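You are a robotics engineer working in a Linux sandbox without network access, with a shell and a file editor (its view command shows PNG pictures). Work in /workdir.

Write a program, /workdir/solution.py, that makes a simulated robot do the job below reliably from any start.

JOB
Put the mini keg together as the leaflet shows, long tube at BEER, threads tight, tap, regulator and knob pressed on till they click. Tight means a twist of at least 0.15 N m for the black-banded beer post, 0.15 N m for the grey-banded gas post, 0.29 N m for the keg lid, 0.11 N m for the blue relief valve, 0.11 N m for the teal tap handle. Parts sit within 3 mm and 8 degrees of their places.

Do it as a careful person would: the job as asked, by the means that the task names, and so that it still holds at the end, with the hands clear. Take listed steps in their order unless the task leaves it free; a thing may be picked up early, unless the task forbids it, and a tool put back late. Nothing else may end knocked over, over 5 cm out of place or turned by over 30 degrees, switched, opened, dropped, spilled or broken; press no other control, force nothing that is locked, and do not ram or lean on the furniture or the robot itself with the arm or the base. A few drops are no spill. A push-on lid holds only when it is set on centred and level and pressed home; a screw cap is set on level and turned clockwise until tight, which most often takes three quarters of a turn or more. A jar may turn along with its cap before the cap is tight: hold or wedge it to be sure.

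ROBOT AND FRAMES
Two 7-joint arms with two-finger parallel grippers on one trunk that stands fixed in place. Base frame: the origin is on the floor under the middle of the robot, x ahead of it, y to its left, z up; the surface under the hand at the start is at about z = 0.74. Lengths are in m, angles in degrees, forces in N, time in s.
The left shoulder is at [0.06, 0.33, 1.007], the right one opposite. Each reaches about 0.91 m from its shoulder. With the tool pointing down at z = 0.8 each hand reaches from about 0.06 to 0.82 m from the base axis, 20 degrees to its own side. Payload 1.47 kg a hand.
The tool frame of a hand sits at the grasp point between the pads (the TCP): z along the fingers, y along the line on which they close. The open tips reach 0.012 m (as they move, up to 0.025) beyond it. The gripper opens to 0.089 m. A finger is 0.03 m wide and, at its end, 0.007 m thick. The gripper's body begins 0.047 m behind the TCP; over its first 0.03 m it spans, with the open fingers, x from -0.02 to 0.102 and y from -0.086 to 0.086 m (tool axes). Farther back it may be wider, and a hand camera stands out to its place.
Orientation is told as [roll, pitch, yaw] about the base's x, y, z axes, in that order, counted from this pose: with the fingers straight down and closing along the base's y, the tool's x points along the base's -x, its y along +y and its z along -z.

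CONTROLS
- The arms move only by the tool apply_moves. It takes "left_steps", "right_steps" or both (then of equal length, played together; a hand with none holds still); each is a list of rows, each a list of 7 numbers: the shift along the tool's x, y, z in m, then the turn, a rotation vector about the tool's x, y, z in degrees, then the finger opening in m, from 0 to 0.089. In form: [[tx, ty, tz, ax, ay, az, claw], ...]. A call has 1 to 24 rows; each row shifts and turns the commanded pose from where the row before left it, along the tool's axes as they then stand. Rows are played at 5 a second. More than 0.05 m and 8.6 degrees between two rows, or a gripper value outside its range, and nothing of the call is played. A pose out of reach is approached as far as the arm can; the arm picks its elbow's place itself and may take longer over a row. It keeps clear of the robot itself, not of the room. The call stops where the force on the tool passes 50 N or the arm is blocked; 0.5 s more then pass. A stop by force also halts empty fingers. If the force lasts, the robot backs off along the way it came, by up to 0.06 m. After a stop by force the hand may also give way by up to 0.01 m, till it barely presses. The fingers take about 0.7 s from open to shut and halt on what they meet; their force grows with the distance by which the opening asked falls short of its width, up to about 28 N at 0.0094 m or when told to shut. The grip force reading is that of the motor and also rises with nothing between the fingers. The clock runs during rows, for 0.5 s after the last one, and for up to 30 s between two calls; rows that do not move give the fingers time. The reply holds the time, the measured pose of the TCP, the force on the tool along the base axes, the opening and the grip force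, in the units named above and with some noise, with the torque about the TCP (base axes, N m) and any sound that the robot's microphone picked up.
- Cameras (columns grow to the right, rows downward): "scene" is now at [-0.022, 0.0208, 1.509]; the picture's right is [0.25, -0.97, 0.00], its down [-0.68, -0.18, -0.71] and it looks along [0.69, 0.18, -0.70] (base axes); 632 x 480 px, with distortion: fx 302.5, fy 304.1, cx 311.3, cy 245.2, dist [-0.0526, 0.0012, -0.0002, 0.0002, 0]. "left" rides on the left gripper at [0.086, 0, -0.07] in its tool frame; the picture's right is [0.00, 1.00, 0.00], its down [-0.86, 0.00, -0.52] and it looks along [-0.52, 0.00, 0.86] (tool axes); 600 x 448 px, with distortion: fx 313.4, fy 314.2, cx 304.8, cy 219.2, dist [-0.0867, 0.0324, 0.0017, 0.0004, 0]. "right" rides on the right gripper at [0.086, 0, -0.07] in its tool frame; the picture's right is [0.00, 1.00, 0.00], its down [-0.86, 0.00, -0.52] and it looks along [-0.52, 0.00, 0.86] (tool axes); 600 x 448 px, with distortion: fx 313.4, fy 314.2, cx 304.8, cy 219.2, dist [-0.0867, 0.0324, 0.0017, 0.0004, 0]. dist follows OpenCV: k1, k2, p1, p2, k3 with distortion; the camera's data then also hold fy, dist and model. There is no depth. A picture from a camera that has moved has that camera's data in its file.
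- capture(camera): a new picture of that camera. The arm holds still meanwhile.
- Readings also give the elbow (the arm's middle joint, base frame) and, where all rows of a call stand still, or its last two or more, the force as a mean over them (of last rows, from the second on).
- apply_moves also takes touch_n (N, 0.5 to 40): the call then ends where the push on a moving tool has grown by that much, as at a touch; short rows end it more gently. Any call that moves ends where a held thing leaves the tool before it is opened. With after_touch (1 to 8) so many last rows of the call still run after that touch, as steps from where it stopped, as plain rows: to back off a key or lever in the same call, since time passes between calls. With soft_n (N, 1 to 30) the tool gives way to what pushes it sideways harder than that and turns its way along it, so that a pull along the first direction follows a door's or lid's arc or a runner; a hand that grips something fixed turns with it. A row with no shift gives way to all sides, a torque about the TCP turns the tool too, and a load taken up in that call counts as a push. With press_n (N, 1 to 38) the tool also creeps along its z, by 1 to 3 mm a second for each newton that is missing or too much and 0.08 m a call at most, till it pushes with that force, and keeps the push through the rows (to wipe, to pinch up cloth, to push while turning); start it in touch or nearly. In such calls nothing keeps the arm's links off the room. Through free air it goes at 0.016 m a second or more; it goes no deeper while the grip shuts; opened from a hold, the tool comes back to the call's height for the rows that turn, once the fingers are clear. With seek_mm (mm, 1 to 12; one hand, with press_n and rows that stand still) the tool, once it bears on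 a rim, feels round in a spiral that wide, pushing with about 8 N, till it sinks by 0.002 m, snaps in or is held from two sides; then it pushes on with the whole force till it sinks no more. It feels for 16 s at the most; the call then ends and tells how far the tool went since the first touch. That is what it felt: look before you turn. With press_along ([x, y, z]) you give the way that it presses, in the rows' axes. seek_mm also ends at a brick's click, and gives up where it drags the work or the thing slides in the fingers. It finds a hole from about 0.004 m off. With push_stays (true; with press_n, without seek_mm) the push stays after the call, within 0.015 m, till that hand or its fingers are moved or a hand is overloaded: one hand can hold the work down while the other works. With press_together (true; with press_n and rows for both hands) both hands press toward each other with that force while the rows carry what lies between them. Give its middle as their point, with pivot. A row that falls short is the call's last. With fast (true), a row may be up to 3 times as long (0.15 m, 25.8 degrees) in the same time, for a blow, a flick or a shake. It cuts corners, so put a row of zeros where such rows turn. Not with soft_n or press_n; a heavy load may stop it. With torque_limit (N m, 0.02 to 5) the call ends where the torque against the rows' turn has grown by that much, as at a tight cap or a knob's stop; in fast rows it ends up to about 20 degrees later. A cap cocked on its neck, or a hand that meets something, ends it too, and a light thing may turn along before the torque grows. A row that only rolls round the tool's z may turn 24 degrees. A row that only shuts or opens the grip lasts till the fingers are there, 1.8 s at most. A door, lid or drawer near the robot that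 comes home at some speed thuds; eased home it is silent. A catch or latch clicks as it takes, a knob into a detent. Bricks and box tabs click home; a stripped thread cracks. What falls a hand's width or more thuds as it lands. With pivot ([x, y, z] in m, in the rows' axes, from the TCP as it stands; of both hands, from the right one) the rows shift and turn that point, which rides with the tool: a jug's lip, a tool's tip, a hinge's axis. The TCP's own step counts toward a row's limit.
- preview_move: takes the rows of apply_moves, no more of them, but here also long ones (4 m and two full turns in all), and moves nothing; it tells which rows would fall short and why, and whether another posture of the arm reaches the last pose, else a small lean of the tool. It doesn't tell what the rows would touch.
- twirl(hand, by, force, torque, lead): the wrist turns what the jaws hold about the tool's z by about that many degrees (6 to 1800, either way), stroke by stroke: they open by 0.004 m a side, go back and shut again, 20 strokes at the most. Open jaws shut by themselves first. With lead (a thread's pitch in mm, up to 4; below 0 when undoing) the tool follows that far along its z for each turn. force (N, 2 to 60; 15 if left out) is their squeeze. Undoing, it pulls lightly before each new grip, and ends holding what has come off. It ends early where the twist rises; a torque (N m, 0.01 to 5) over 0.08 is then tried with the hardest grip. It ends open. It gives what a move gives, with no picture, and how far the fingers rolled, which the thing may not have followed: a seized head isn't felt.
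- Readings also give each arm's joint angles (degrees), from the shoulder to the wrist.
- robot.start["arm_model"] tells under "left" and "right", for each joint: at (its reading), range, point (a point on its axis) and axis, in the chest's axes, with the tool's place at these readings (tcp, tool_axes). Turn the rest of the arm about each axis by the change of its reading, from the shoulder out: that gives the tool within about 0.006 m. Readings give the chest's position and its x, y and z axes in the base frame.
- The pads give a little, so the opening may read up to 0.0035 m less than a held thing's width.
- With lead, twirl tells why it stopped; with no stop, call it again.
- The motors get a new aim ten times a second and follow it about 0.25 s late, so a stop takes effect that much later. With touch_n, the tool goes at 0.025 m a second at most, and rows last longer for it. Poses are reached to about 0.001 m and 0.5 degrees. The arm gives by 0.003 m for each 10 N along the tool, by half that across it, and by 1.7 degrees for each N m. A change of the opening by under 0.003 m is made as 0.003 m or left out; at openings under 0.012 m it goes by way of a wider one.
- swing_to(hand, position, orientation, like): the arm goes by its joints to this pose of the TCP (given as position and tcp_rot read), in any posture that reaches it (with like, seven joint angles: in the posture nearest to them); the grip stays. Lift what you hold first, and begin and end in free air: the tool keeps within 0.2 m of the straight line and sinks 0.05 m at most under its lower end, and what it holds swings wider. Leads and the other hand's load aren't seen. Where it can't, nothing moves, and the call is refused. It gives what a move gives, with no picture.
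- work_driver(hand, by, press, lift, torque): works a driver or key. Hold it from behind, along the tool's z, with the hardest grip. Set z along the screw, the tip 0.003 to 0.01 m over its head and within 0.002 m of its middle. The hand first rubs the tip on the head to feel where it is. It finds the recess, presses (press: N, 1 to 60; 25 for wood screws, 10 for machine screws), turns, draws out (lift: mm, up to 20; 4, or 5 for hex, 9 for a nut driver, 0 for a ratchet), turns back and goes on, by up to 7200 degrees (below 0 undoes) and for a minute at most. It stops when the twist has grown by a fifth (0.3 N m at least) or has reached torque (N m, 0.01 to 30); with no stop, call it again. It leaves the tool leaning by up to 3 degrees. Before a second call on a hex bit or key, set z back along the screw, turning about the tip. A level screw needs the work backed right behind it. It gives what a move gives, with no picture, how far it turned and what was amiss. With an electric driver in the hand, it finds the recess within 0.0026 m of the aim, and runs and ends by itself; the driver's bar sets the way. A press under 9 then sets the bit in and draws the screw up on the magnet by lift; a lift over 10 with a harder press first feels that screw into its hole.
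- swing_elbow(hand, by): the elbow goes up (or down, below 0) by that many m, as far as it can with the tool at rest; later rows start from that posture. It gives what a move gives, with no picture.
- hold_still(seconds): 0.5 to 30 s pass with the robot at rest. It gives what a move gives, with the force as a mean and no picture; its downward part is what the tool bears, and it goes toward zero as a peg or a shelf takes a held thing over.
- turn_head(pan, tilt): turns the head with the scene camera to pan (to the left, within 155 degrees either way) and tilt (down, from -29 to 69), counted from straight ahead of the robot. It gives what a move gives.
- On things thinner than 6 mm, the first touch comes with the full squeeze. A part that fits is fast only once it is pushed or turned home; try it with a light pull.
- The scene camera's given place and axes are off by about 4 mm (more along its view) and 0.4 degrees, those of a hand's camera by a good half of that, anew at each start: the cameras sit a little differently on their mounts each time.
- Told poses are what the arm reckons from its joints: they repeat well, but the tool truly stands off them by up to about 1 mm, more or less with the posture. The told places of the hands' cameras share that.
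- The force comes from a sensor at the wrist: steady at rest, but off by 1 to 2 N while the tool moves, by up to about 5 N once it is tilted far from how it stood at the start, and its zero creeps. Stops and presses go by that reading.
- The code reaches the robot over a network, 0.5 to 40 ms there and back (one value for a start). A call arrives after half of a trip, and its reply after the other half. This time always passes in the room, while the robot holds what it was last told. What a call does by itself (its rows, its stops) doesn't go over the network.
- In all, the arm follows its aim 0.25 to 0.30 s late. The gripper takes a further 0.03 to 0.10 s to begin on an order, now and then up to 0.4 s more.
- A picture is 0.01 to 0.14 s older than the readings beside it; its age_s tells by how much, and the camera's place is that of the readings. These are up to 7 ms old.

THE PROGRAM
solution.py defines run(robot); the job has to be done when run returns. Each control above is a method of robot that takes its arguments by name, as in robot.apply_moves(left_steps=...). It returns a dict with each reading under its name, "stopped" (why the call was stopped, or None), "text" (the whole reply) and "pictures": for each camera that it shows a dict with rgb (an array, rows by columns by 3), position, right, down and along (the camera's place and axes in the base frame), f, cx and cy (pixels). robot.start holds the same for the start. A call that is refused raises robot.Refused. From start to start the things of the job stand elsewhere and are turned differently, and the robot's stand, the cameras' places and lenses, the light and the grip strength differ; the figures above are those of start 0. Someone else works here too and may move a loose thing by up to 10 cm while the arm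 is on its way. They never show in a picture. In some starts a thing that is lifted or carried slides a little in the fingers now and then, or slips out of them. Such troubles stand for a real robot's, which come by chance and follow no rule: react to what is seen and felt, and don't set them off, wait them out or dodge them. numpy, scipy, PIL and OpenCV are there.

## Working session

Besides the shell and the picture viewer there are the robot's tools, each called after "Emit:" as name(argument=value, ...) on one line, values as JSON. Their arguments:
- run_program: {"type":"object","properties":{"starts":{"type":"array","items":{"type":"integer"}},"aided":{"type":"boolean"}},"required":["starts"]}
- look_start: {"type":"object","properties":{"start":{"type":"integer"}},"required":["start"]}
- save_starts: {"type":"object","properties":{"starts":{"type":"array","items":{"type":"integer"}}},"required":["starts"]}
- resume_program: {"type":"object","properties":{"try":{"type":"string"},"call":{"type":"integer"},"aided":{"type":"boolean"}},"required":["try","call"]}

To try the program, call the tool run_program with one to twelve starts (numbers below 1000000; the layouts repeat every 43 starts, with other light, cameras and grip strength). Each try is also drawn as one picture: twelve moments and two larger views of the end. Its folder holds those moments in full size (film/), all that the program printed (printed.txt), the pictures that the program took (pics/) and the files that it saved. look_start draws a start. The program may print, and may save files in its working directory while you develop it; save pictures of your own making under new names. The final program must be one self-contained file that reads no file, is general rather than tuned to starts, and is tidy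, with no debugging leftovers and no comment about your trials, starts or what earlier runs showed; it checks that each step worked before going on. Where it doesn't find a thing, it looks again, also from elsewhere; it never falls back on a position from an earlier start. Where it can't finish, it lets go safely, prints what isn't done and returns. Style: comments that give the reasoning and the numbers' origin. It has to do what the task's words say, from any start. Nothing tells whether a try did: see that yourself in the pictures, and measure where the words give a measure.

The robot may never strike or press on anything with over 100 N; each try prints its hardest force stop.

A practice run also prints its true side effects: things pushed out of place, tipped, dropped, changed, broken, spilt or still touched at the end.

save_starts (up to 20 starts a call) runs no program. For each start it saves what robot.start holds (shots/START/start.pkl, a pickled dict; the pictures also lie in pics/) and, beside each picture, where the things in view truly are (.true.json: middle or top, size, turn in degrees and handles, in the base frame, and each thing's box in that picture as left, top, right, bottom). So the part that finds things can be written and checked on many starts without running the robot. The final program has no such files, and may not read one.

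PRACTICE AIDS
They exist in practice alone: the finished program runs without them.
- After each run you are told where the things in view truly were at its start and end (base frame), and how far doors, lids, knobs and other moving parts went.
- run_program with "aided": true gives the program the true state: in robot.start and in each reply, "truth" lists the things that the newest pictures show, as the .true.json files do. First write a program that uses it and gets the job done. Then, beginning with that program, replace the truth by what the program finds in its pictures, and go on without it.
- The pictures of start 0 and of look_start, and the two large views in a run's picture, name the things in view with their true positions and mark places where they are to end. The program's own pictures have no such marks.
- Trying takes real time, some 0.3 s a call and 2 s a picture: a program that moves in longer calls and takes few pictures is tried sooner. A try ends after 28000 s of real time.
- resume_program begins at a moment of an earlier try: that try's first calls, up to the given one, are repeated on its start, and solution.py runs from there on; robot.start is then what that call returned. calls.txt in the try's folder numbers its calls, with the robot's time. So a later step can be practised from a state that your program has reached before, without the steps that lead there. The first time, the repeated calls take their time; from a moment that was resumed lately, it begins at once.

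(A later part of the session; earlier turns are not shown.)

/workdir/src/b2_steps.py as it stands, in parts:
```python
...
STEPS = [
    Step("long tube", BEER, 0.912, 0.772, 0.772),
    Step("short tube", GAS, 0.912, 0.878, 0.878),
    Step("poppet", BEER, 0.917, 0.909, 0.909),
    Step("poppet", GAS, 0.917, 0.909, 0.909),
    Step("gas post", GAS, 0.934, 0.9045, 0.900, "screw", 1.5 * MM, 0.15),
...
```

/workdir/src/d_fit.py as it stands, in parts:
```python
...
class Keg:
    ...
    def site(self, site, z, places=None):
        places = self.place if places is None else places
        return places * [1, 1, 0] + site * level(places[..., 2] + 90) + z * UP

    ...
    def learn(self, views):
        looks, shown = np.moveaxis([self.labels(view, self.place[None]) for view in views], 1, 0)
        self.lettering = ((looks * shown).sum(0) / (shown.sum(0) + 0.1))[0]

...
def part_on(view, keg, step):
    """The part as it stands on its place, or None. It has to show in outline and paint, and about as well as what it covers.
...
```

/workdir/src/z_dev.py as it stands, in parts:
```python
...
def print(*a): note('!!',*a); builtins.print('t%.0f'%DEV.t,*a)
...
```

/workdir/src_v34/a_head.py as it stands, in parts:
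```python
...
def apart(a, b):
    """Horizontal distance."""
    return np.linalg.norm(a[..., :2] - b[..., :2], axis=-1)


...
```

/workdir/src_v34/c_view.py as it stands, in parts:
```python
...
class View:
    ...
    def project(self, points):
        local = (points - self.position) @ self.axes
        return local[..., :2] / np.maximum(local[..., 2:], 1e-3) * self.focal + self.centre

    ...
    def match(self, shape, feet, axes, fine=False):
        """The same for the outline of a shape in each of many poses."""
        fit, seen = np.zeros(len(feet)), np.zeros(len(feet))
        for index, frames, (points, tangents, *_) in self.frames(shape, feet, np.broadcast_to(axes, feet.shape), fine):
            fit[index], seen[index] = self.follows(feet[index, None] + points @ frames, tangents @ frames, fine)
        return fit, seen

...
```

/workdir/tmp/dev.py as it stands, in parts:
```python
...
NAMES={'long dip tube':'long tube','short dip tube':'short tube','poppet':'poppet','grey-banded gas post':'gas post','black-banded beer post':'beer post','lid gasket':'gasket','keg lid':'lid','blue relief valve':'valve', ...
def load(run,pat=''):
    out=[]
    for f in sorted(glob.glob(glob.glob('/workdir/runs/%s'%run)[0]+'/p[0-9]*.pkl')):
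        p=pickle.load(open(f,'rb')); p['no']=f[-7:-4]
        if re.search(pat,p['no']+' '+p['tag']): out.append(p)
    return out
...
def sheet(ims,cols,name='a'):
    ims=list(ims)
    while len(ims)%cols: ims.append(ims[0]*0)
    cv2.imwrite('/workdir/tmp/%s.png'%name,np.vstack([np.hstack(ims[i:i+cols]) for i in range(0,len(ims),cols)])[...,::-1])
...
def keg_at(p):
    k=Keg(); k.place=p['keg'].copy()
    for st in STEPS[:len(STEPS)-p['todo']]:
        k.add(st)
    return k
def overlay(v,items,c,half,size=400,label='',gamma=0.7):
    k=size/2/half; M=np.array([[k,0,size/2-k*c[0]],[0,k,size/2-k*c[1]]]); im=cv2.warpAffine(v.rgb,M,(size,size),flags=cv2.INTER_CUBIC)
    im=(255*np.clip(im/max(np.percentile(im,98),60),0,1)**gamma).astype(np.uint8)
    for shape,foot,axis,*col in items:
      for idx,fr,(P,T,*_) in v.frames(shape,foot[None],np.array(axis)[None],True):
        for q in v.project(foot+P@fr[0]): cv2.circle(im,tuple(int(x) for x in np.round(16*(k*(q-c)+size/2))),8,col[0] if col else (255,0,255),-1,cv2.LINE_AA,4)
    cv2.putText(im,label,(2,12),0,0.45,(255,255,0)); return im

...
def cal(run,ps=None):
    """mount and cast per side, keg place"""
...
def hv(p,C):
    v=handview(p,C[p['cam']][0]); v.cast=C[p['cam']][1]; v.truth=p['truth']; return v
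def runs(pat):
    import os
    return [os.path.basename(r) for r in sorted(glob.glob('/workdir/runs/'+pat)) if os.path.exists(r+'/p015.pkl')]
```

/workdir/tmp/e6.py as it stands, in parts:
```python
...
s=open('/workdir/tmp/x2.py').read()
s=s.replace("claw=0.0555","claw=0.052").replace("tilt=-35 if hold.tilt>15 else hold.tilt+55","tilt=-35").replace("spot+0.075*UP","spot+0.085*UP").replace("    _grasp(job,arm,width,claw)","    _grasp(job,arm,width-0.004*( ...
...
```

Emit:
run_program(starts=[25,27,28,29,30,31,19,0], aided=true)

```text
start 25: the program ran to its end; ended at 492 s after 242 calls; force stops 0; side effects: none; picture: runs/035_start25/film.png
truly, at the start (base frame, m): long dip tube middle [0.599, 0.302, 0.82], turned -111.0 degrees; poppet middle [0.564, 0.212, 0.772], turned -111.0 degrees; short dip tube middle [0.701, 0.251, 0.759], turned 129.0 degrees; poppet middle [0.547, 0.167, 0.772], turned -111.0 degrees; lid gasket middle [0.449, 0.272, 0.743], turned 9.0 degrees; black-banded beer post middle [0.433, 0.139, 0.76], turned 104.0 degrees; black beer tap middle [0.669, -0.242, 0.772], turned 33.0 degrees; grey-banded gas post middle [0.596, 0.384, 0.76], turned -62.0 degrees; grey gas regulator middle [0.757, -0.222, 0.772], turned -96.0 degrees; keg lid middle [0.364, -0.38, 0.749], turned -80.0 degrees; blue relief valve middle [0.382, -0.079, 0.75], turned -43.0 degrees; teal tap handle middle [0.49, -0.14, 0.767], turned 101.0 degrees; yellow pressure knob middle [0.599, -0.228, 0.747], turned -63.0 degrees; mini keg middle [0.55, 0.0, 0.843], turned -90.0 degrees; tube stand middle [0.573, 0.234, 0.754], turned -111.0 degrees; valve rest middle [0.52, -0.27, 0.745], turned -90.0 degrees
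truly, at the end (base frame, m): long dip tube middle [0.52, -0.084, 0.844], turned -112.0 degrees; poppet middle [0.52, -0.084, 0.921], turned -127.0 degrees; short dip tube middle [0.53, 0.052, 0.897], turned -58.0 degrees; poppet middle [0.53, 0.052, 0.921], turned -106.0 degrees; lid gasket middle [0.449, 0.272, 0.743], turned 9.0 degrees; black-banded beer post middle [0.433, 0.139, 0.76], turned 104.0 degrees; black beer tap middle [0.669, -0.242, 0.772], turned 33.0 degrees; grey-banded gas post middle [0.596, 0.384, 0.76], turned -62.0 degrees; grey gas regulator middle [0.757, -0.222, 0.772], turned -96.0 degrees; keg lid middle [0.364, -0.38, 0.749], turned -80.0 degrees; blue relief valve middle [0.382, -0.079, 0.75], turned -43.0 degrees; teal tap handle middle [0.49, -0.14, 0.767], turned 101.0 degrees; yellow pressure knob middle [0.599, -0.228, 0.747], turned -63.0 degrees; mini keg middle [0.525, -0.016, 0.843], turned -94.0 degrees; knurled bonnet middle [0.41, -0.6, 0.75], turned 90.0 degrees; worn washer middle [0.41, -0.5, 0.744], turned -90.0 degrees
t86 DROP long tube [0.6  0.3  0.95]
t86 long tube: dropped
t171 OK long tube 122s
t186 DROP short tube [0.64 0.18 1.01]
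t186 short tube: dropped
t212 LYING short tube [0.647, 0.058, 0.745] 85 found
t212 no plan short tube [0.093 0.079 0.744]
t318 OK short tube 147s
t329 DROP poppet [0.56 0.21 0.9 ]
t329 poppet: dropped
t402 OK poppet 84s
t412 DROP poppet [0.55 0.17 0.83]
t412 poppet: dropped
t492 OK poppet 90s
dev stop
real 852 cpu 220

start 27: the program ran to its end; ended at 378 s after 216 calls; force stops 0; side effects: none; picture: runs/035_start27/film.png
truly, at the start (base frame, m): long dip tube middle [0.582, 0.31, 0.82], turned -88.0 degrees; poppet middle [0.585, 0.214, 0.772], turned -88.0 degrees; short dip tube middle [0.719, 0.205, 0.759], turned -73.0 degrees; poppet middle [0.586, 0.166, 0.772], turned -88.0 degrees; lid gasket middle [0.469, 0.26, 0.743], turned 32.0 degrees; black-banded beer post middle [0.385, 0.122, 0.76], turned 69.0 degrees; black beer tap middle [0.711, -0.184, 0.772], turned 108.0 degrees; grey-banded gas post middle [0.648, 0.423, 0.76], turned -173.0 degrees; grey gas regulator middle [0.778, -0.274, 0.772], turned -174.0 degrees; keg lid middle [0.554, -0.159, 0.749], turned -8.0 degrees; blue relief valve middle [0.49, -0.196, 0.75], turned 119.0 degrees; yellow pressure knob middle [0.476, -0.334, 0.747], turned -157.0 degrees; mini keg middle [0.55, 0.0, 0.843], turned -90.0 degrees; tube stand middle [0.584, 0.238, 0.754], turned -88.0 degrees; valve rest middle [0.52, -0.27, 0.745], turned -90.0 degrees
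truly, at the end (base frame, m): long dip tube middle [0.581, -0.005, 0.905], turned 174.0 degrees; poppet middle [0.679, 0.164, 0.746], turned 66.0 degrees; short dip tube middle [0.551, 0.068, 0.897], turned -119.0 degrees; poppet middle [0.551, 0.068, 0.921], turned -88.0 degrees; lid gasket middle [0.469, 0.26, 0.743], turned 32.0 degrees; black-banded beer post middle [0.385, 0.122, 0.76], turned 69.0 degrees; black beer tap middle [0.711, -0.184, 0.772], turned 108.0 degrees; grey-banded gas post middle [0.648, 0.423, 0.76], turned -173.0 degrees; grey gas regulator middle [0.778, -0.274, 0.772], turned -174.0 degrees; keg lid middle [0.554, -0.159, 0.749], turned -8.0 degrees; blue relief valve middle [0.49, -0.196, 0.75], turned 119.0 degrees; yellow pressure knob middle [0.476, -0.334, 0.747], turned -157.0 degrees; mini keg middle [0.55, 0.0, 0.843], turned -90.0 degrees; knurled bonnet middle [0.41, -0.6, 0.75], turned 90.0 degrees; worn washer middle [0.41, -0.5, 0.744], turned -90.0 degrees; tube stand middle [0.584, 0.238, 0.754], turned -88.0 degrees
t84 DROP long tube [0.57 0.06 1.12]
t84 long tube: dropped
t109 LYING long tube [0.581, -0.005, 0.905] 89 MISSED
t130 long tube: it is no longer where it was
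t154 LYING long tube [0.581, -0.005, 0.905] 89 MISSED
t174 long tube: it is no longer where it was
t200 LYING long tube [0.581, -0.005, 0.905] 89 MISSED
t220 long tube: it is no longer where it was
t225 FAILED long tube dev stop
t239 DROP short tube [0.72 0.21 0.97]
t239 short tube: dropped
t308 OK short tube 78s
t308 SKIP poppet
t319 DROP poppet [0.58 0.22 0.94]
t319 poppet: dropped
t344 LYING poppet [0.679, 0.164, 0.746] 90 MISSED
t378 OK poppet 71s
dev stop
real 600 cpu 111

start 28: the program ran to its end; ended at 732 s after 385 calls; force stops 0; side effects: none; picture: runs/035_start28/film.png
truly, at the start (base frame, m): long dip tube middle [0.639, 0.223, 0.82], turned -90.0 degrees; poppet middle [0.639, 0.127, 0.772], turned -90.0 degrees; short dip tube middle [0.573, 0.103, 0.759], turned 25.0 degrees; poppet middle [0.639, 0.079, 0.772], turned -90.0 degrees; lid gasket middle [0.486, 0.063, 0.743], turned -11.0 degrees; black-banded beer post middle [0.389, -0.264, 0.76], turned 92.0 degrees; black beer tap middle [0.628, -0.287, 0.772], turned -120.0 degrees; grey-banded gas post middle [0.527, 0.135, 0.76], turned 6.0 degrees; grey gas regulator middle [0.708, -0.326, 0.772], turned -16.0 degrees; keg lid middle [0.702, -0.207, 0.749], turned -96.0 degrees; teal tap handle middle [0.389, -0.067, 0.767], turned -106.0 degrees; yellow pressure knob middle [0.405, -0.413, 0.747], turned -122.0 degrees; mini keg middle [0.55, -0.1, 0.843], turned -90.0 degrees; valve rest middle [0.52, -0.37, 0.745], turned -90.0 degrees; tube stand middle [0.639, 0.151, 0.754], turned -90.0 degrees
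truly, at the end (base frame, m): long dip tube middle [0.551, -0.167, 0.844], turned -75.0 degrees; poppet middle [0.551, -0.167, 0.921], turned -97.0 degrees; short dip tube middle [0.55, -0.032, 0.897], turned -93.0 degrees; poppet middle [0.468, -0.078, 0.906], turned -29.0 degrees; lid gasket middle [0.486, 0.063, 0.743], turned -11.0 degrees; black-banded beer post middle [0.389, -0.264, 0.76], turned 92.0 degrees; black beer tap middle [0.628, -0.287, 0.772], turned -120.0 degrees; grey-banded gas post middle [0.527, 0.135, 0.76], turned 6.0 degrees; grey gas regulator middle [0.708, -0.326, 0.772], turned -16.0 degrees; keg lid middle [0.702, -0.207, 0.749], turned -96.0 degrees; blue relief valve middle [0.71, -0.069, 0.75], turned 73.0 degrees; teal tap handle middle [0.389, -0.067, 0.767], turned -106.0 degrees; yellow pressure knob middle [0.405, -0.413, 0.747], turned -122.0 degrees; mini keg middle [0.55, -0.1, 0.843], turned -90.0 degrees; blue hose plug middle [0.361, 0.499, 0.748], turned 0.0 degrees; blue hose plug middle [0.429, 0.499, 0.748], turned 0.0 degrees
t82 DROP long tube [0.64 0.22 1.05]
t82 long tube: dropped
t164 OK long tube 118s
t178 DROP short tube [0.55 0.02 1.01]
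t178 short tube: dropped
t204 LYING short tube [0.585, 0.03, 0.745] 85 found
t261 LYING short tube [0.38, 0.04, 0.745] 85 found
t305 OK short tube 141s
t324 DROP poppet [ 0.53 -0.17  0.99]
t324 poppet: dropped
t352 LYING poppet [0.509, -0.173, 0.908] 107 MISSED
t385 LYING poppet [0.509, -0.173, 0.908] 107 MISSED
t435 OK poppet 130s
t449 DROP poppet [ 0.51 -0.11  0.98]
t449 poppet: dropped
t476 LYING poppet [0.468, -0.078, 0.906] 90 MISSED
t510 LYING poppet [0.468, -0.078, 0.906] 90 MISSED
t544 poppet: the fingers met something on the way down
t568 LYING poppet [0.468, -0.078, 0.906] 90 MISSED
t598 LYING poppet [0.468, -0.078, 0.906] 90 MISSED
t632 poppet: the fingers met something on the way down
t660 LYING poppet [0.468, -0.078, 0.906] 90 MISSED
t692 LYING poppet [0.468, -0.078, 0.906] 90 MISSED
t724 poppet: the fingers met something on the way down
t728 FAILED poppet dev stop
dev stop
real 1043 cpu 237

start 29: the program ran to its end; ended at 775 s after 411 calls; force stops 0; side effects: none; picture: runs/035_start29/film.png
truly, at the start (base frame, m): long dip tube middle [0.571, 0.46, 0.82], turned -67.0 degrees; poppet middle [0.608, 0.371, 0.772], turned -67.0 degrees; short dip tube middle [0.568, 0.375, 0.759], turned 40.0 degrees; poppet middle [0.626, 0.327, 0.772], turned -67.0 degrees; lid gasket middle [0.425, 0.24, 0.743], turned -68.0 degrees; black-banded beer post middle [0.68, 0.24, 0.76], turned -60.0 degrees; black beer tap middle [0.695, -0.06, 0.772], turned -76.0 degrees; grey-banded gas post middle [0.772, 0.263, 0.76], turned 46.0 degrees; grey gas regulator middle [0.647, -0.203, 0.772], turned -16.0 degrees; keg lid middle [0.565, -0.071, 0.749], turned -15.0 degrees; blue relief valve middle [0.468, -0.258, 0.75], turned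 159.0 degrees; teal tap handle middle [0.432, -0.18, 0.767], turned 168.0 degrees; yellow pressure knob middle [0.482, -0.051, 0.747], turned 154.0 degrees; tube stand middle [0.598, 0.393, 0.754], turned -67.0 degrees; valve rest middle [0.57, -0.17, 0.745], turned -90.0 degrees; mini keg middle [0.6, 0.1, 0.843], turned -90.0 degrees
truly, at the end (base frame, m): long dip tube middle [0.602, 0.015, 0.844], turned 50.0 degrees; short dip tube middle [0.601, 0.151, 0.897], turned -169.0 degrees; poppet middle [0.603, 0.016, 0.921], turned -67.0 degrees; lid gasket middle [0.425, 0.24, 0.743], turned -68.0 degrees; black-banded beer post middle [0.68, 0.24, 0.76], turned -60.0 degrees; black beer tap middle [0.695, -0.06, 0.772], turned -76.0 degrees; grey-banded gas post middle [0.772, 0.263, 0.76], turned 46.0 degrees; grey gas regulator middle [0.647, -0.203, 0.772], turned -16.0 degrees; keg lid middle [0.565, -0.071, 0.749], turned -15.0 degrees; blue relief valve middle [0.468, -0.258, 0.75], turned 159.0 degrees; teal tap handle middle [0.432, -0.18, 0.767], turned 168.0 degrees; yellow pressure knob middle [0.453, 0.039, 0.747], turned 151.0 degrees; mini keg middle [0.601, 0.083, 0.843], turned -90.0 degrees; knurled bonnet middle [0.46, -0.5, 0.75], turned 90.0 degrees; worn washer middle [0.46, -0.4, 0.744], turned -90.0 degrees; valve rest middle [0.57, -0.17, 0.745], turned -90.0 degrees
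t85 DROP long tube [0.57 0.46 1.08]
t85 long tube: dropped
t110 LYING long tube [0.652, 0.487, 0.761] 101 MISSED
t176 LYING long tube [0.434, -0.1, 0.745] 89 found
t222 NOT SEEN long tube
t243 OK long tube 194s
t265 DROP short tube [0.57 0.38 0.94]
t265 short tube: dropped
t294 LYING short tube [0.545, 0.394, 0.745] 85 found
t351 LYING short tube [0.43, -0.06, 0.745] 85 found
t409 OK short tube 166s
t425 DROP poppet [0.6  0.26 0.98]
t425 poppet: dropped
t452 LYING poppet [0.617, 0.211, 0.746] 90 found
t489 OK poppet 80s
t489 no plan poppet [0.025 0.102 0.746]
t524 DROP poppet [0.6  0.18 0.98]
t524 poppet: dropped
t549 LYING poppet [0.619, 0.559, 0.746] 90 MISSED
t580 LYING poppet [0.619, 0.559, 0.746] 90 MISSED
t602 poppet: it was not found
t630 LYING poppet [0.619, 0.559, 0.746] 90 MISSED
t660 LYING poppet [0.619, 0.559, 0.746] 90 MISSED
t683 poppet: it was not found
t714 LYING poppet [0.619, 0.559, 0.746] 90 MISSED
t744 LYING poppet [0.619, 0.559, 0.746] 90 MISSED
t764 poppet: it was not found
t772 FAILED poppet dev stop
dev stop
real 1112 cpu 244

start 30: the program ran to its end; ended at 532 s after 284 calls; force stops 0; side effects: none; picture: runs/035_start30/film.png
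truly, at the start (base frame, m): long dip tube middle [0.605, 0.448, 0.82], turned -93.0 degrees; poppet middle [0.6, 0.352, 0.772], turned -93.0 degrees; short dip tube middle [0.772, 0.348, 0.759], turned -50.0 degrees; poppet middle [0.597, 0.304, 0.772], turned -93.0 degrees; lid gasket middle [0.695, 0.377, 0.743], turned 11.0 degrees; black-banded beer post middle [0.457, 0.478, 0.76], turned 135.0 degrees; black beer tap middle [0.617, -0.202, 0.772], turned -80.0 degrees; grey-banded gas post middle [0.394, 0.224, 0.76], turned 125.0 degrees; grey gas regulator middle [0.622, -0.279, 0.772], turned -122.0 degrees; keg lid middle [0.378, 0.054, 0.749], turned -40.0 degrees; blue relief valve middle [0.532, -0.078, 0.75], turned -107.0 degrees; teal tap handle middle [0.705, -0.037, 0.767], turned -163.0 degrees; yellow pressure knob middle [0.373, -0.218, 0.747], turned -148.0 degrees; mini keg middle [0.55, 0.1, 0.843], turned -90.0 degrees; valve rest middle [0.52, -0.17, 0.745], turned -90.0 degrees; tube stand middle [0.601, 0.376, 0.754], turned -93.0 degrees
truly, at the end (base frame, m): long dip tube middle [0.55, 0.033, 0.844], turned -48.0 degrees; poppet middle [0.55, 0.033, 0.921], turned -90.0 degrees; short dip tube middle [0.55, 0.168, 0.897], turned 9.0 degrees; poppet middle [0.55, 0.168, 0.921], turned -71.0 degrees; lid gasket middle [0.695, 0.377, 0.743], turned 11.0 degrees; black-banded beer post middle [0.457, 0.478, 0.76], turned 135.0 degrees; black beer tap middle [0.617, -0.202, 0.772], turned -80.0 degrees; grey-banded gas post middle [0.394, 0.224, 0.76], turned 125.0 degrees; grey gas regulator middle [0.622, -0.279, 0.772], turned -122.0 degrees; keg lid middle [0.378, 0.054, 0.749], turned -40.0 degrees; blue relief valve middle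 [0.532, -0.078, 0.75], turned -107.0 degrees; teal tap handle middle [0.705, -0.037, 0.767], turned -163.0 degrees; yellow pressure knob middle [0.373, -0.218, 0.747], turned -148.0 degrees; mini keg middle [0.55, 0.1, 0.843], turned -90.0 degrees; knurled bonnet middle [0.41, -0.5, 0.75], turned 90.0 degrees; leaflet middle [0.856, 0.016, 0.973], turned -89.0 degrees
t86 DROP long tube [0.61 0.45 1.05]
t86 long tube: dropped
t155 OK long tube 105s
t167 DROP short tube [0.77 0.35 1.01]
t167 short tube: dropped
t231 OK short tube 76s
t243 DROP poppet [0.59 0.27 0.98]
t243 poppet: dropped
t267 LYING poppet [0.617, 0.315, 0.774] 90 MISSED
t286 BAD CONFIRM poppet
t324 LYING poppet [0.518, 0.063, 0.906] 90 MISSED
t355 LYING poppet [0.518, 0.063, 0.906] 90 MISSED
t404 OK poppet 174s
t420 DROP poppet [0.53 0.06 0.98]
t420 poppet: dropped
t446 LYING poppet [0.487, 0.048, 0.906] 90 MISSED
t478 LYING poppet [0.487, 0.048, 0.906] 90 MISSED
t532 OK poppet 127s
dev stop
real 847 cpu 166

start 31: the program ran to its end; ended at 552 s after 241 calls; force stops 0; side effects: none; picture: runs/035_start31/film.png
truly, at the start (base frame, m): long dip tube middle [0.739, 0.379, 0.82], turned -96.0 degrees; poppet middle [0.728, 0.284, 0.772], turned -96.0 degrees; short dip tube middle [0.701, 0.359, 0.759], turned -37.0 degrees; poppet middle [0.723, 0.236, 0.772], turned -96.0 degrees; lid gasket middle [0.55, 0.285, 0.743], turned -173.0 degrees; black-banded beer post middle [0.448, 0.086, 0.76], turned -28.0 degrees; black beer tap middle [0.699, -0.143, 0.772], turned -150.0 degrees; grey-banded gas post middle [0.647, 0.275, 0.76], turned 68.0 degrees; grey gas regulator middle [0.519, -0.151, 0.772], turned -59.0 degrees; keg lid middle [0.625, -0.34, 0.749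], turned 0.0 degrees; blue relief valve middle [0.493, -0.295, 0.75], turned -25.0 degrees; teal tap handle middle [0.63, -0.12, 0.767], turned -119.0 degrees; yellow pressure knob middle [0.464, -0.219, 0.747], turned -145.0 degrees; blue hose plug middle [0.411, 0.649, 0.748], turned 0.0 degrees; blue gas hose middle [0.445, 0.559, 0.744]; blue hose plug middle [0.479, 0.649, 0.748], turned 0.0 degrees
truly, at the end (base frame, m): long dip tube middle [0.736, 0.385, 0.772], turned -87.0 degrees; poppet middle [0.728, 0.284, 0.772], turned -96.0 degrees; short dip tube middle [0.729, 0.362, 0.773], turned -109.0 degrees; poppet middle [0.723, 0.236, 0.772], turned -96.0 degrees; lid gasket middle [0.599, 0.05, 0.903], turned -179.0 degrees; black-banded beer post middle [0.448, 0.086, 0.76], turned -28.0 degrees; black beer tap middle [0.699, -0.143, 0.772], turned -150.0 degrees; grey-banded gas post middle [0.647, 0.275, 0.76], turned 68.0 degrees; grey gas regulator middle [0.519, -0.151, 0.772], turned -59.0 degrees; keg lid middle [0.625, -0.34, 0.749], turned 0.0 degrees; blue relief valve middle [0.493, -0.295, 0.75], turned -25.0 degrees; teal tap handle middle [0.63, -0.12, 0.767], turned -119.0 degrees; yellow pressure knob middle [0.464, -0.219, 0.747], turned -145.0 degrees; mini keg middle [0.6, 0.05, 0.843], turned -90.0 degrees; leaflet middle [0.914, 0.072, 0.973], turned -87.0 degrees; knurled bonnet middle [0.46, -0.55, 0.75], turned 90.0 degrees
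t87 DROP long tube [0.71 0.34 1.12]
t87 long tube: dropped
t112 LYING long tube [0.736, 0.389, 0.772] 90 MISSED
t150 long tube: it is no longer where it was
t176 LYING long tube [0.736, 0.389, 0.772] 90 MISSED
t214 long tube: it is no longer where it was
t240 LYING long tube [0.736, 0.389, 0.772] 90 MISSED
t278 long tube: it is no longer where it was
t283 FAILED long tube dev stop
t297 DROP short tube [0.7  0.36 1.01]
t297 short tube: dropped
t322 LYING short tube [0.729, 0.362, 0.773] 85 MISSED
t322 no plan short tube [0.115 0.312 0.744]
t322 short tube: no hand gets at it
t381 LYING short tube [0.729, 0.362, 0.773] 85 MISSED
t381 no plan short tube [0.115 0.331 0.744]
t381 short tube: no hand gets at it
t436 LYING short tube [0.729, 0.362, 0.773] 85 MISSED
t436 no plan short tube [0.114 0.313 0.744]
t436 short tube: no hand gets at it
t470 FAILED short tube dev stop
t473 SKIP poppet
t473 SKIP poppet
t473 SKIP gas post
t473 SKIP beer post
t481 gasket: it is no longer where it was
dev stop
real 999 cpu 328

start 19: the program ran to its end; ended at 466 s after 217 calls; force stops 0; side effects: none; picture: runs/035_start19/film.png
truly, at the start (base frame, m): long dip tube middle [0.636, 0.22, 0.82], turned -83.0 degrees; poppet middle [0.647, 0.125, 0.772], turned -83.0 degrees; short dip tube middle [0.702, 0.055, 0.745], turned -131.0 degrees; poppet middle [0.653, 0.077, 0.772], turned -83.0 degrees; lid gasket middle [0.417, 0.093, 0.743], turned -12.0 degrees; black-banded beer post middle [0.463, 0.165, 0.76], turned -126.0 degrees; black beer tap middle [0.724, -0.273, 0.772], turned -18.0 degrees; grey-banded gas post middle [0.408, -0.105, 0.76], turned -90.0 degrees; grey gas regulator middle [0.582, -0.35, 0.772], turned 17.0 degrees; keg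 lid middle [0.52, -0.27, 0.749], turned 71.0 degrees; blue relief valve middle [0.418, -0.196, 0.75], turned -14.0 degrees; teal tap handle middle [0.694, -0.405, 0.767], turned -71.0 degrees; yellow pressure knob middle [0.394, -0.262, 0.747], turned 172.0 degrees; mini keg middle [0.55, -0.1, 0.843], turned -90.0 degrees; tube stand middle [0.645, 0.148, 0.754], turned -83.0 degrees
truly, at the end (base frame, m): long dip tube middle [0.658, 0.147, 0.773], turned 4.0 degrees; poppet middle [0.648, 0.125, 0.772], turned -83.0 degrees; poppet middle [0.652, 0.077, 0.772], turned -84.0 degrees; lid gasket middle [0.549, -0.1, 0.903], turned -58.0 degrees; black-banded beer post middle [0.463, 0.165, 0.76], turned -126.0 degrees; black beer tap middle [0.724, -0.273, 0.772], turned -18.0 degrees; grey-banded gas post middle [0.408, -0.105, 0.76], turned -90.0 degrees; grey gas regulator middle [0.582, -0.35, 0.772], turned 17.0 degrees; keg lid middle [0.52, -0.27, 0.749], turned 71.0 degrees; blue relief valve middle [0.418, -0.196, 0.75], turned -14.0 degrees; teal tap handle middle [0.694, -0.405, 0.767], turned -71.0 degrees; yellow pressure knob middle [0.394, -0.262, 0.747], turned 172.0 degrees; mini keg middle [0.55, -0.1, 0.843], turned -90.0 degrees; leaflet middle [0.875, -0.141, 0.973], turned -92.0 degrees; blue hose plug middle [0.361, 0.498, 0.748], turned 0.0 degrees; blue hose plug middle [0.429, 0.498, 0.748], turned 0.0 degrees
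t46 LYING short tube [0.702, 0.055, 0.745] 85 found
t80 DROP long tube [0.64 0.22 1.12]
t80 long tube: dropped
t106 MISSED long tube [0.091 0.32  0.748]
t106 LYING short tube [0.702, 0.055, 0.745] 85 found
t128 BAD CONFIRM long tube
t133 long tube: the long tube slipped out
t159 LYING long tube [0.658, 0.147, 0.773] 89 MISSED
t159 LYING short tube [0.702, 0.055, 0.745] 85 found
t159 no plan long tube [0.099 0.314 0.745]
t159 long tube: no hand gets at it
t215 LYING long tube [0.658, 0.147, 0.773] 89 MISSED
t215 LYING short tube [0.702, 0.055, 0.745] 85 found
t234 BAD CONFIRM long tube
t234 no plan long tube [0.113 0.176 0.753]
t234 long tube: no hand gets at it
t268 FAILED long tube dev stop
t282 DROP short tube [0.71 0.05 0.87]
t282 short tube: dropped
t310 LYING short tube [0.758, -0.01, 0.745] 85 MISSED
t310 no plan short tube [0.11  0.218 0.744]
t310 short tube: no hand gets at it
t364 LYING short tube [0.758, -0.01, 0.745] 85 found
t364 no plan short tube [0.22  0.076 0.744]
t364 short tube: no hand gets at it
t414 LYING short tube [0.758, -0.01, 0.745] 85 found
t435 short tube: the fingers met something on the way down
t442 FAILED short tube dev stop
t446 SKIP poppet
t446 SKIP poppet
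t446 SKIP gas post
t446 SKIP beer post
dev stop
real 769 cpu 225

start 0: the program ran to its end; ended at 752 s after 409 calls; force stops 0; side effects: none; picture: runs/035_start0/film.png
truly, at the start (base frame, m): long dip tube middle [0.631, 0.422, 0.82], turned -68.0 degrees; poppet middle [0.684, 0.288, 0.772], turned -68.0 degrees; lid gasket middle [0.481, 0.47, 0.743], turned -91.0 degrees; black-banded beer post middle [0.494, 0.362, 0.76], turned 5.0 degrees; black beer tap middle [0.675, -0.124, 0.772], turned 134.0 degrees; grey-banded gas post middle [0.434, 0.365, 0.76], turned -41.0 degrees; grey gas regulator middle [0.647, -0.247, 0.772], turned 47.0 degrees; keg lid middle [0.564, -0.087, 0.749], turned 41.0 degrees; blue relief valve middle [0.448, 0.083, 0.75], turned -118.0 degrees; teal tap handle middle [0.417, 0.008, 0.767], turned -8.0 degrees; yellow pressure knob middle [0.472, -0.049, 0.747], turned 163.0 degrees; valve rest middle [0.57, -0.17, 0.745], turned -90.0 degrees; mini keg middle [0.6, 0.1, 0.843], turned -90.0 degrees; blue hose plug middle [0.411, 0.699, 0.748], turned 0.0 degrees; blue gas hose middle [0.445, 0.609, 0.744]; worn washer middle [0.46, -0.4, 0.744], turned -90.0 degrees
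truly, at the end (base frame, m): long dip tube middle [0.6, 0.033, 0.844], turned -126.0 degrees; poppet middle [0.601, 0.033, 0.921], turned -69.0 degrees; short dip tube middle [0.6, 0.169, 0.897], turned -136.0 degrees; lid gasket middle [0.481, 0.47, 0.743], turned -91.0 degrees; black-banded beer post middle [0.494, 0.362, 0.76], turned 5.0 degrees; black beer tap middle [0.675, -0.124, 0.772], turned 134.0 degrees; grey-banded gas post middle [0.434, 0.365, 0.76], turned -41.0 degrees; grey gas regulator middle [0.647, -0.247, 0.772], turned 47.0 degrees; keg lid middle [0.564, -0.087, 0.749], turned 41.0 degrees; blue relief valve middle [0.448, 0.083, 0.75], turned -118.0 degrees; teal tap handle middle [0.417, 0.008, 0.767], turned -8.0 degrees; yellow pressure knob middle [0.472, -0.049, 0.747], turned 163.0 degrees; mini keg middle [0.6, 0.1, 0.843], turned -90.0 degrees; knurled bonnet middle [0.46, -0.5, 0.75], turned 90.0 degrees; worn washer middle [0.46, -0.4, 0.744], turned -90.0 degrees; leaflet middle [0.938, 0.074, 0.973], turned -89.0 degrees
t86 DROP long tube [0.63 0.39 1.12]
t86 long tube: dropped
t113 LYING long tube [0.718, 0.445, 0.76] 101 MISSED
t167 LYING long tube [0.549, 0.279, 0.745] 89 found
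t337 NOT SEEN long tube
t358 OK long tube 308s
t386 DROP short tube [0.74 0.29 1.01]
t386 short tube: dropped
t412 LYING short tube [0.741, 0.225, 0.745] 85 found
t451 OK short tube 93s
t463 DROP poppet [0.66 0.22 0.98]
t463 poppet: dropped
t488 LYING poppet [0.665, 0.216, 0.752] 180 MISSED
t521 LYING poppet [0.665, 0.216, 0.752] 180 MISSED
t569 OK poppet 118s
t569 poppet: it was not found
t596 LYING poppet [0.665, 0.216, 0.752] 180 MISSED
t613 poppet: it is no longer where it was
t639 LYING poppet [0.665, 0.216, 0.752] 180 MISSED
t670 LYING poppet [0.665, 0.216, 0.752] 180 MISSED
t692 poppet: it was not found
t725 LYING poppet [0.665, 0.216, 0.752] 180 MISSED
t742 poppet: it is no longer where it was
t748 FAILED poppet dev stop
dev stop
real 1094 cpu 206
```

```bash
cd /workdir; cat tmp/o36.txt | tail -34 | cut -c1-220; grep -h -B1 "left the tool" runs/0[23]*/log.txt | grep "left the tool" | wc -l; for f in runs/0[23]*/log.txt; do grep -H "slipped out" $f | sed 's/log.txt:!!//; s/runs\///' ; done | awk '{printf "%s; ", $0} END{print ""}' | sed 's/the [a-z ]*slipped out//g'
```

```text
22
23
24
25
26
27
28
29
3
30
31
4
5
6
7
8
9
0 L0.44[ 0.235 -0.029  1.   ] [0.6 0.1] 6s (no short tube) (no poppet)
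1 L0.41[ 0.257 -0.004 -1.5  ] [0.6  0.05] 6s beer post:r55/8.5
2 L0.35[ 0.203  0.041 -7.   ] [ 0.65 -0.05] 6s 
3 L0.37[ 0.21   0.037 -7.   ] [0.55 0.05] 7s tap:r30/8.0p
4 L0.35[ 0.217 -0.068  3.5  ] [0.55 0.  ] 6s (no beer post)
5 L0.50[ 0.215 -0.057  3.   ] [ 0.55 -0.05] 6s 
6 L0.37[ 0.235  0.012 -1.   ] [0.55 0.  ] 6s 
7 L0.34[ 0.226  0.031 -4.   ] [0.55 0.  ] 6s (no gas post)
8 L0.35[ 0.238 -0.013 -1.5  ] [0.6 0. ] 6s 
Traceback (most recent call last):
  File "/workdir/tmp/t36.py", line 18, in <module>
    room,f=scene(st); out=[]; t0=time.time()
           ~~~~~^^^^
  File "/workdir/tmp/t36.py", line 7, in scene
    room=Room(arms); room.keg.place=np.array([*k[0]['centre'][:2],0.]); room.fence()
                                               ~^^^
IndexError: list index out of range
44
024_start11/ gas post: ; 024_start11/ gas post: ; 024_start11/ gas post: ; 024_start11/ gas post: ; 024_start11/ gas post: ; 024_start11/ gas post: ; 024_start2/ beer post: ; 024_start26/ lid: ; 024_start6/ regulator: ; 024_start9/ lid: ; 026_start19/ lid ; 027_start19/ short tube: ; 027_start5/ lid: ; 029_start3/ gasket: ; 029_start6/ handle: ; 030_start12/ poppet: ; 030_start12/ lid: ; 032_start8/ Not finished (); left to do: gasket; 033_start15/ lid: ; 033_start15/ knob: ; 033_start17/ lid: ; 033_start4/ valve: ; 033_start4/ valve: ; 034_start22/ beer post: ; 034_start24/ tap: ; 035_start19/ long tube: ; 
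```

```bash
cd /workdir; for f in runs/0[23]*/log.txt; do n=$(grep -c "== plan" $f); s=$(awk '/== plan/{n++} /left the tool/{printf "%d(%s,%s,z=%s) ", n, $2,$4,$8}' $f); echo "$(basename $(dirname $f)):$n $s"; done | awk '{printf "%s | ", $0}'
```

```text
020_start14:0  | 021_start14:4  | 022_start0:1  | 022_start14:5  | 023_start0:13  | 023_start14:12  | 024_start11:10 5(t174.3,fly,z=1.0082) 6(t209.6,fly,z=1.0162) 7(t244.4,fly,z=0.9841) 8(t281.1,fly,z=1.0080) 9(t317.8,fly,z=1.0094) 10(t355.0,fly,z=1.0157)  | 024_start2:9 6(t231.1,rise,z=0.9831)  | 024_start21:4  | 024_start26:13 8(t435.2,fly,z=0.9962)  | 024_start27:11  | 024_start5:11  | 024_start6:11 11(t679.0,rise,z=0.8190)  | 024_start9:11 8(t498.7,fly,z=0.8110)  | 025_start13:1  | 025_start19:1  | 025_start25:1  | 025_start3:1  | 026_start13:1  | 026_start19:1 1(t167.9,fly,z=0.9146)  | 026_start25:1  | 026_start3:1  | 027_start13:14  | 027_start19:9 2(t240.0,rise,z=0.8003)  | 027_start2:15  | 027_start5:13 8(t626.1,fly,z=0.9917)  | 028_start19:14  | 028_start2:13  | 028_start25:13  | 028_start5:13  | 029_start0:13  | 029_start1:13 7(t396.2,press,z=0.9286)  | 029_start13:13  | 029_start21:14 8(t490.6,rise,z=0.9645) 8(t569.5,rise,z=0.9634) 8(t653.0,rise,z=0.9571)  | 029_start26:13  | 029_start3:14 7(t398.7,fly,z=1.1006)  | 029_start6:16 7(t356.5,grasp,z=0.7692) 8(t427.0,press,z=0.9353) 8(t427.9,rise,z=0.9658) 13(t868.5,fly,z=1.0719)  | 029_start9:1  | 030_start10:13  | 030_start11:16 8(t469.7,press,z=0.9315) 8(t470.3,rise,z=0.9439)  | 030_start12:15 4(t179.2,rise,z=0.8306) 9(t437.9,fly,z=0.9455)  | 030_start26:15 7(t370.9,rise,z=0.9540) 7(t427.0,rise,z=0.9533)  | 030_start4:7 7(t447.1,press,z=0.9319) 7(t447.9,rise,z=0.9618) 7(t513.3,rise,z=0.9654)  | 030_start7:16  | 030_start8:13 7(t379.9,rise,z=0.9544)  | 030_start9:17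  | 031_start10:1  | 031_start11:1  | 031_start12:1  | 031_start2:1  | 031_start26:1  | 031_start4:1  | 031_start7:1  | 031_start8:1  | 032_start10:1  | 032_start11:1  | 032_start12:1  | 032_start26:1  | 032_start4:1  | 032_start7:1  | 032_start8:1 1(t64.7,fly,z=0.9887)  | 032_start9:1  | 033_start14:14  | 033_start15:14 8(t426.0,fly,z=0.8057) 14(t765.1,fly,z=1.0558)  | 033_start16:13 6(t303.3,stroke,z=-0.0177)  | 033_start17:16 9(t433.5,rise,z=0.8058) 12(t622.9,fly,z=0.8085)  | 033_start18:17  | 033_start4:17 9(t538.9,fly,z=0.9935) 17(t2644.8,fly,z=1.0570)  | 034_start20:27  | 034_start22:31 8(t403.5,pull,z=-0.0157)  | 034_start23:23  | 034_start24:32 10(t510.8,stroke,z=-0.0675) 24(t1517.5,rise,z=0.8016)  | 035_start0:9  | 035_start19:6 2(t132.9,fly,z=0.9506)  | 035_start25:9  | 035_start27:8  | 035_start28:11  | 035_start29:10  | 035_start30:9  | 035_start31:7  | 
```

```bash
cd /workdir; grep -n "== plan poppet\|confirm\|!!\|descend\|pic.*approach" runs/035_start28/log.txt | tail -32 | cut -c1-210; cat tmp/t68.py
```

```text
263:#215   pic 070 approach poppet
264:      confirm err [-0.2 -0.8  0. ] nose None moved 1.0
265:#216 t418.7 r descend n10 touch_=5.0 0.6377 0.1253 0.7980 h30.0 t15.0 F0.8,0.4,0.5  g26.0/0 q3=34 q7=28 
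284:!! OK poppet 130s
285:== plan poppet right cost 5.2 tilt 55 width 12 pick [  0.5126  -0.1623   0.9301  72.3386 -35.    ] place [ 0.526  -0.0316  0.9451  0.     55.    ]
288:#232   pic 073 approach poppet
289:      confirm lying [-0.  -3.3 -1.6] heading 74 lean 90 140.0 107
290:#233 t443.5 r descend n11 touch_=5.0 0.5121 -0.1649 0.9302 h74.0 t-34.8 F0.7,-1.0,0.2  g26.8/0 q3=44 q7=-26 
295:!! DROP poppet [ 0.51 -0.11  0.98]
296:!! poppet: dropped
322:!! LYING poppet [0.468, -0.078, 0.906] 90 MISSED
345:!! LYING poppet [0.468, -0.078, 0.906] 90 MISSED
350:== plan poppet right cost 15.5 tilt -15 width 0 pick [  0.469   -0.0786   0.9292 -14.6496 -15.    ] place [  0.3795   0.0413   0.7692 150.     -15.    ]
353:#286   pic 092 approach poppet
354:      confirm lying [-0.   0.5  0.4] heading -119 lean 90 -29.0 90
355:#287 t543.5 r descend n8 touch_=5.0 0.4695 -0.0776 0.9313 h-13.8 t-15.1 F0.9,-1.2,0.9  g36.0/0 q3=36 q7=43 row 8: 
356:!! poppet: the fingers met something on the way down
380:!! LYING poppet [0.468, -0.078, 0.906] 90 MISSED
399:!! LYING poppet [0.468, -0.078, 0.906] 90 MISSED
404:== plan poppet right cost 16.1 tilt -15 width 0 pick [  0.4673  -0.0777   0.9292 136.3504 -15.    ] place [  0.3801   0.0413   0.7692 390.     -15.    ]
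407:#330   pic 111 approach poppet
408:      confirm lying [0.1 0.7 0.4] heading -121 lean 90 -29.0 90
409:#331 t631.9 r descend n8 touch_=5.0 0.4682 -0.0767 0.9334 h134.6 t-15.1 F0.8,-0.1,0.9  g36.0/0 q3=46 q7=-84 row 8: 
410:!! poppet: the fingers met something on the way down
436:!! LYING poppet [0.468, -0.078, 0.906] 90 MISSED
457:!! LYING poppet [0.468, -0.078, 0.906] 90 MISSED
462:== plan poppet right cost 15.8 tilt 15 width 0 pick [  0.4673  -0.0775   0.9292 -42.6496  15.    ] place [  0.3806   0.1403   0.7692 120.      15.    ]
465:#378   pic 130 approach poppet
466:      confirm lying [0.6 0.4 0.4] heading -119 lean 90 -29.0 90
467:#379 t723.9 r descend n9 touch_=5.0 0.4673 -0.0767 0.9334 h-43.7 t14.8 F0.6,-0.3,0.8  g36.0/0 q3=31 q7=93 row 9: 
468:!! poppet: the fingers met something on the way down
475:!! FAILED poppet dev stop
exec(open('/workdir/tmp/dev.py').read())
ims=[]
for spec in sys.argv[2:]:
    run,nos=spec.split(':'); ps=load(run); C=cal(run,ps)
    for p in ps:
        if p['no'] in nos.split(','):
            v=hv(p,C); t=[t for t in p['truth'] if NAMES.get(t['name'])==sys.argv[1]]
            c=v.project(np.array(t[0]['centre'])) if t else np.array([300,250.]); d=np.linalg.norm(np.array(t[0]['centre'])-v.position) if t else 0.15
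            ims.append(overlay(v,[],c,(max(SHAPES[sys.argv[1]].radius,SHAPES[sys.argv[1]].height/2)+0.025)/d*314,size=300,label='%s %s %s'%(run[4:],p['no'],t and t[0]['tilt'])))
sheet(ims,5)
```

```bash
cd /workdir; for r in 29 0; do grep -n "== plan\|confirm\|!!\|SET\|CHECK\|TRUE\|sight:\|keg \[" runs/035_start$r/log.txt | sed -n '1,40p' | awk '/OK long/{print; exit} {print}' | cut -c1-200; echo; done
```

```text
36:stock [('long tube', [0.57, 0.461, 0.748], 0), ('short tube', [0.567, 0.376, 0.74], 0), ('poppet', [0.607, 0.373, 0.76], 0), ('poppet', [0.626, 0.329, 0.76], 0), ('beer post', [0.679, 0.242, 0.74],
37:== plan long tube left cost 1.9 tilt 5 width 14 pick [  0.5705   0.4608   0.9112 330.       5.    ] place [  0.6001   0.0331   0.9397 330.       5.    ]
40:      confirm err [-0.7  0.2  0. ] nose None moved 1.0
45:!! DROP long tube [0.57 0.46 1.08]
46:!! long tube: dropped
51:      keg [ 0.5994  0.1017 -0.0221] err [-0.6  1.7] yaw -90.0
52:      CHECK long tube None 0.98
70:!! LYING long tube [0.652, 0.487, 0.761] 101 MISSED
71:stock [('long tube', [0.721, 0.516, 0.745], 89), ('short tube', [0.566, 0.376, 0.74], 0), ('poppet', [0.625, 0.328, 0.76], 0), ('poppet', [0.606, 0.372, 0.76], 0), ('beer post', [0.679, 0.242, 0.74
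72:== plan long tube left cost 12.3 tilt 0 width 0 pick [ 0.653   0.4907  0.7662 20.1522  0.    ] place [  0.43    -0.0988   0.7662 315.       0.    ]
76:      confirm lying [ -6.5  -1.8 -15.2] heading -159 lean 89 -111.0 101
77:== plan long tube left cost 12.3 tilt 0 width 0 pick [ 0.6455  0.4852  0.7662 21.1522  0.    ] place [  0.43    -0.0988   0.7662 315.       0.    ]
80:      confirm lying [ -6.   -1.8 -15.2] heading -159 lean 89 -111.0 101
107:!! LYING long tube [0.434, -0.1, 0.745] 89 found
108:stock [('long tube', [0.383, -0.047, 0.745], 89), ('short tube', [0.567, 0.376, 0.74], 0), ('poppet', [0.606, 0.373, 0.76], 0), ('poppet', [0.625, 0.329, 0.76], 0), ('beer post', [0.679, 0.241, 0.
109:== plan long tube right cost 3.7 tilt 54 width 14 pick [  0.485   -0.1527   0.7702 -46.0465 -35.    ] place [ 0.5934  0.0114  0.9403 75.     54.    ]
112:      confirm lying [-0.5  0.7  0.8] heading -45 lean 89 -133.0 89
119:      sight: in hand moved [-0.2 -1.8 -0.3] lean 0.3 0.8 keg moved [ 0.3 -1.2] site [0. 0.] true-believed [0.5 0.2 0.1] tilt 0
124:      SET True aim err [-0.6  2.2] foot z 0.7916
129:      keg [0.5996 0.1011 0.0979] err [-0.4  1.1] yaw -90.0
130:      TRUE [ 0.2 -1.1  0. ] tilt 0 yaw 50.0
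131:      CHECK long tube None [ 0.5   0.98  0.53 47.09]
132:!! NOT SEEN long tube
150:stock [('long tube', [0.756, 0.254, 0.748], 0), ('short tube', [0.567, 0.376, 0.74], 0), ('poppet', [0.626, 0.328, 0.76], 0), ('poppet', [0.607, 0.372, 0.76], 0), ('gas post', [0.77, 0.264, 0.74],
151:!! OK long tube 194s

36:stock [('long tube', [0.631, 0.423, 0.748], 0), ('short tube', [0.806, 0.33, 0.74], 0), ('poppet', [0.666, 0.335, 0.76], 0), ('poppet', [0.684, 0.289, 0.76], 0), ('beer post', [0.493, 0.363, 0.74],
37:== plan long tube left cost 1.9 tilt 5 width 14 pick [  0.6313   0.4225   0.9112 330.       5.    ] place [  0.6005   0.0328   0.9397 330.       5.    ]
40:      confirm err [-0.5  0.6  0. ] nose None moved 1.0
45:!! DROP long tube [0.63 0.39 1.12]
46:!! long tube: dropped
51:      keg [0.6002 0.1009 0.2316] err [0.2 0.9] yaw -90.0
52:      CHECK long tube None 0.98
70:!! LYING long tube [0.718, 0.445, 0.76] 101 MISSED
71:stock [('long tube', [0.649, 0.425, 0.745], 89), ('short tube', [0.805, 0.33, 0.74], 0), ('poppet', [0.667, 0.334, 0.76], 0), ('poppet', [0.684, 0.29, 0.76], 0), ('beer post', [0.495, 0.363, 0.74],
72:== plan long tube left cost 14.1 tilt 0 width 0 pick [ 0.7182  0.4469  0.7662 17.9669  0.    ] place [ 0.5502  0.2809  0.7662 45.      0.    ]
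76:      confirm lying [ -0.3   0.4 -14.2] heading 17 lean 89 -98.0 101
102:!! LYING long tube [0.549, 0.279, 0.745] 89 found
103:stock [('long tube', [0.498, 0.228, 0.745], 89), ('short tube', [0.806, 0.33, 0.74], 0), ('poppet', [0.667, 0.335, 0.76], 0), ('poppet', [0.684, 0.29, 0.76], 0), ('beer post', [0.494, 0.363, 0.74]
104:== plan long tube left cost 4.4 tilt 64 width 14 pick [  0.5997   0.3314   0.7701  45.2561 -25.    ] place [  0.6005   0.056    0.9379 270.      64.    ]
108:      confirm lying [-0.3  0.9  0.8] heading 45 lean 89 -43.0 89
115:      sight: in hand moved [-3.9 -0.6 -8.5] lean 3.4 0.3 keg moved [0. 0.] site None true-believed [5.9 0.2 0. ] tilt 0
123:      keg [0.6    0.1008 0.2316] err [0.  0.8] yaw -90.0
126:      sight: in hand moved [0. 0. 0.] lean -0.0 0.3 keg moved [0. 0.] site None true-believed [ 5.3  0.  -0.5] tilt 3
166:      SET False aim err [-1.7  1.6] foot z 0.9126
171:      sight: in hand moved [-2.1  2.6 -5.2] lean 2.5 -0.9 keg moved [0. 0.] site None true-believed [ 5.2  0.4 -0.8] tilt 1
176:      SET False aim err [-3.   1.1] foot z 0.9002
181:      sight: in hand moved [0.5 0.3 1.3] lean -0.5 -1.1 keg moved [0. 0.] site None true-believed [ 5.1  0.2 -0.7] tilt 4
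204:      SET True aim err [ 2.9 -1.9] foot z 0.7921
209:      keg [0.6001 0.1011 0.2316] err [0.1 1.1] yaw -90.0
210:      TRUE [-0.4 -1.1  0. ] tilt 0 yaw -126.0
211:      CHECK long tube None [ 0.45  0.98  0.52 43.77]
212:!! NOT SEEN long tube
230:stock [('long tube', [0.563, -0.34, 0.748], 0), ('short tube', [0.805, 0.33, 0.74], 0), ('poppet', [0.684, 0.29, 0.76], 0), ('poppet', [0.667, 0.334, 0.76], 0), ('beer post', [0.494, 0.363, 0.74],
231:!! OK long tube 308s
```

```bash
cd /workdir; cat > tmp/t71.py <<'EOF'
exec(open('/workdir/tmp/dev.py').read())
ims=[];rows=[]
for run in sum([runs(a) for a in sys.argv[1:]],[]):
    ps=load(run); C=cal(run,ps)
    for p in ps:
        if not re.match('view_keg (long|short) tube',p['tag']) or not p['truth'] or p['held']: continue
        v=hv(p,C); keg=keg_at(p); keg.learn([hv(q,C) for q in ps[1:4]]) if False else None
        nxt=[q for q in ps if q['no']>p['no']]
        if nxt: keg.place=nxt[0]['keg'].copy()
        step=STEPS[len(STEPS)-p['todo']]
        there=any(NAMES.get(t['name'])==step.kind and apart(np.array(t['centre']),keg.site(step.site,0))<0.006 and t['tilt']<10 for t in p['truth'])
        r=part_on(v,keg,step); s=keg.seen
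        rows.append((there,step.kind,s[0],s[3],p['cam']))
        if bool(r)!=there or (there and s[3]>35) or (not there and s[3]<45) or len(ims)<2:
            print(run,p['no'],p['cam'],step.kind,there,np.round(s,2))
            ims.append(overlay(v,[],v.project(keg.site(step.site,0.915)),30,200,'%s %s %s'%(run[4:],p['no'],there)))
for th in(True,False):
    for k in('long tube','short tube'):
        print(th,k,np.sort([r[3] for r in rows if r[:2]==(th,k)]).round(), np.sort([r[2] for r in rows if r[:2]==(th,k)]).round(2))
sheet(ims[:21],7)
EOF
python3 tmp/t71.py '035_*' '034_*' '033_*'
```

```text
035_start0 017 left long tube False [ 0.52  0.86  0.65 63.12]
035_start0 043 left long tube True [ 0.45  0.98  0.52 43.77]
035_start29 038 right long tube True [ 0.5   0.98  0.53 47.09]
035_start31 058 right short tube False [ 0.47  0.91  0.62 43.91]
035_start31 076 right short tube False [ 0.49  0.98  0.58 40.17]
033_start14 018 left long tube True [ 0.52  0.98  0.53 39.74]
True long tube [23. 23. 23. 24. 26. 27. 27. 28. 29. 30. 30. 31. 40. 44. 47.] [0.44 0.44 0.45 0.46 0.46 0.47 0.48 0.48 0.5  0.5  0.5  0.5  0.52 0.54 0.55]
True short tube [17. 18. 18. 18. 18. 19. 21. 21. 21. 21. 22. 22. 23. 24. 26. 28.] [0.39 0.41 0.42 0.43 0.43 0.44 0.44 0.44 0.45 0.45 0.45 0.45 0.46 0.47 0.5  0.53]
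False long tube [54. 54. 55. 55. 57. 57. 57. 57. 57. 58. 59. 59. 60. 61. 62. 63. 66.] [0.46 0.51 0.51 0.52 0.52 0.53 0.53 0.53 0.53 0.54 0.54 0.54 0.54 0.55 0.55 0.56 0.56]
False short tube [40. 44. 46. 47. 48. 48. 48. 48. 49. 51. 51. 52. 52. 56. 57.] [0.47 0.48 0.49 0.52 0.53 0.53 0.53 0.54 0.54 0.54 0.55 0.55 0.57 0.58 0.58]
```

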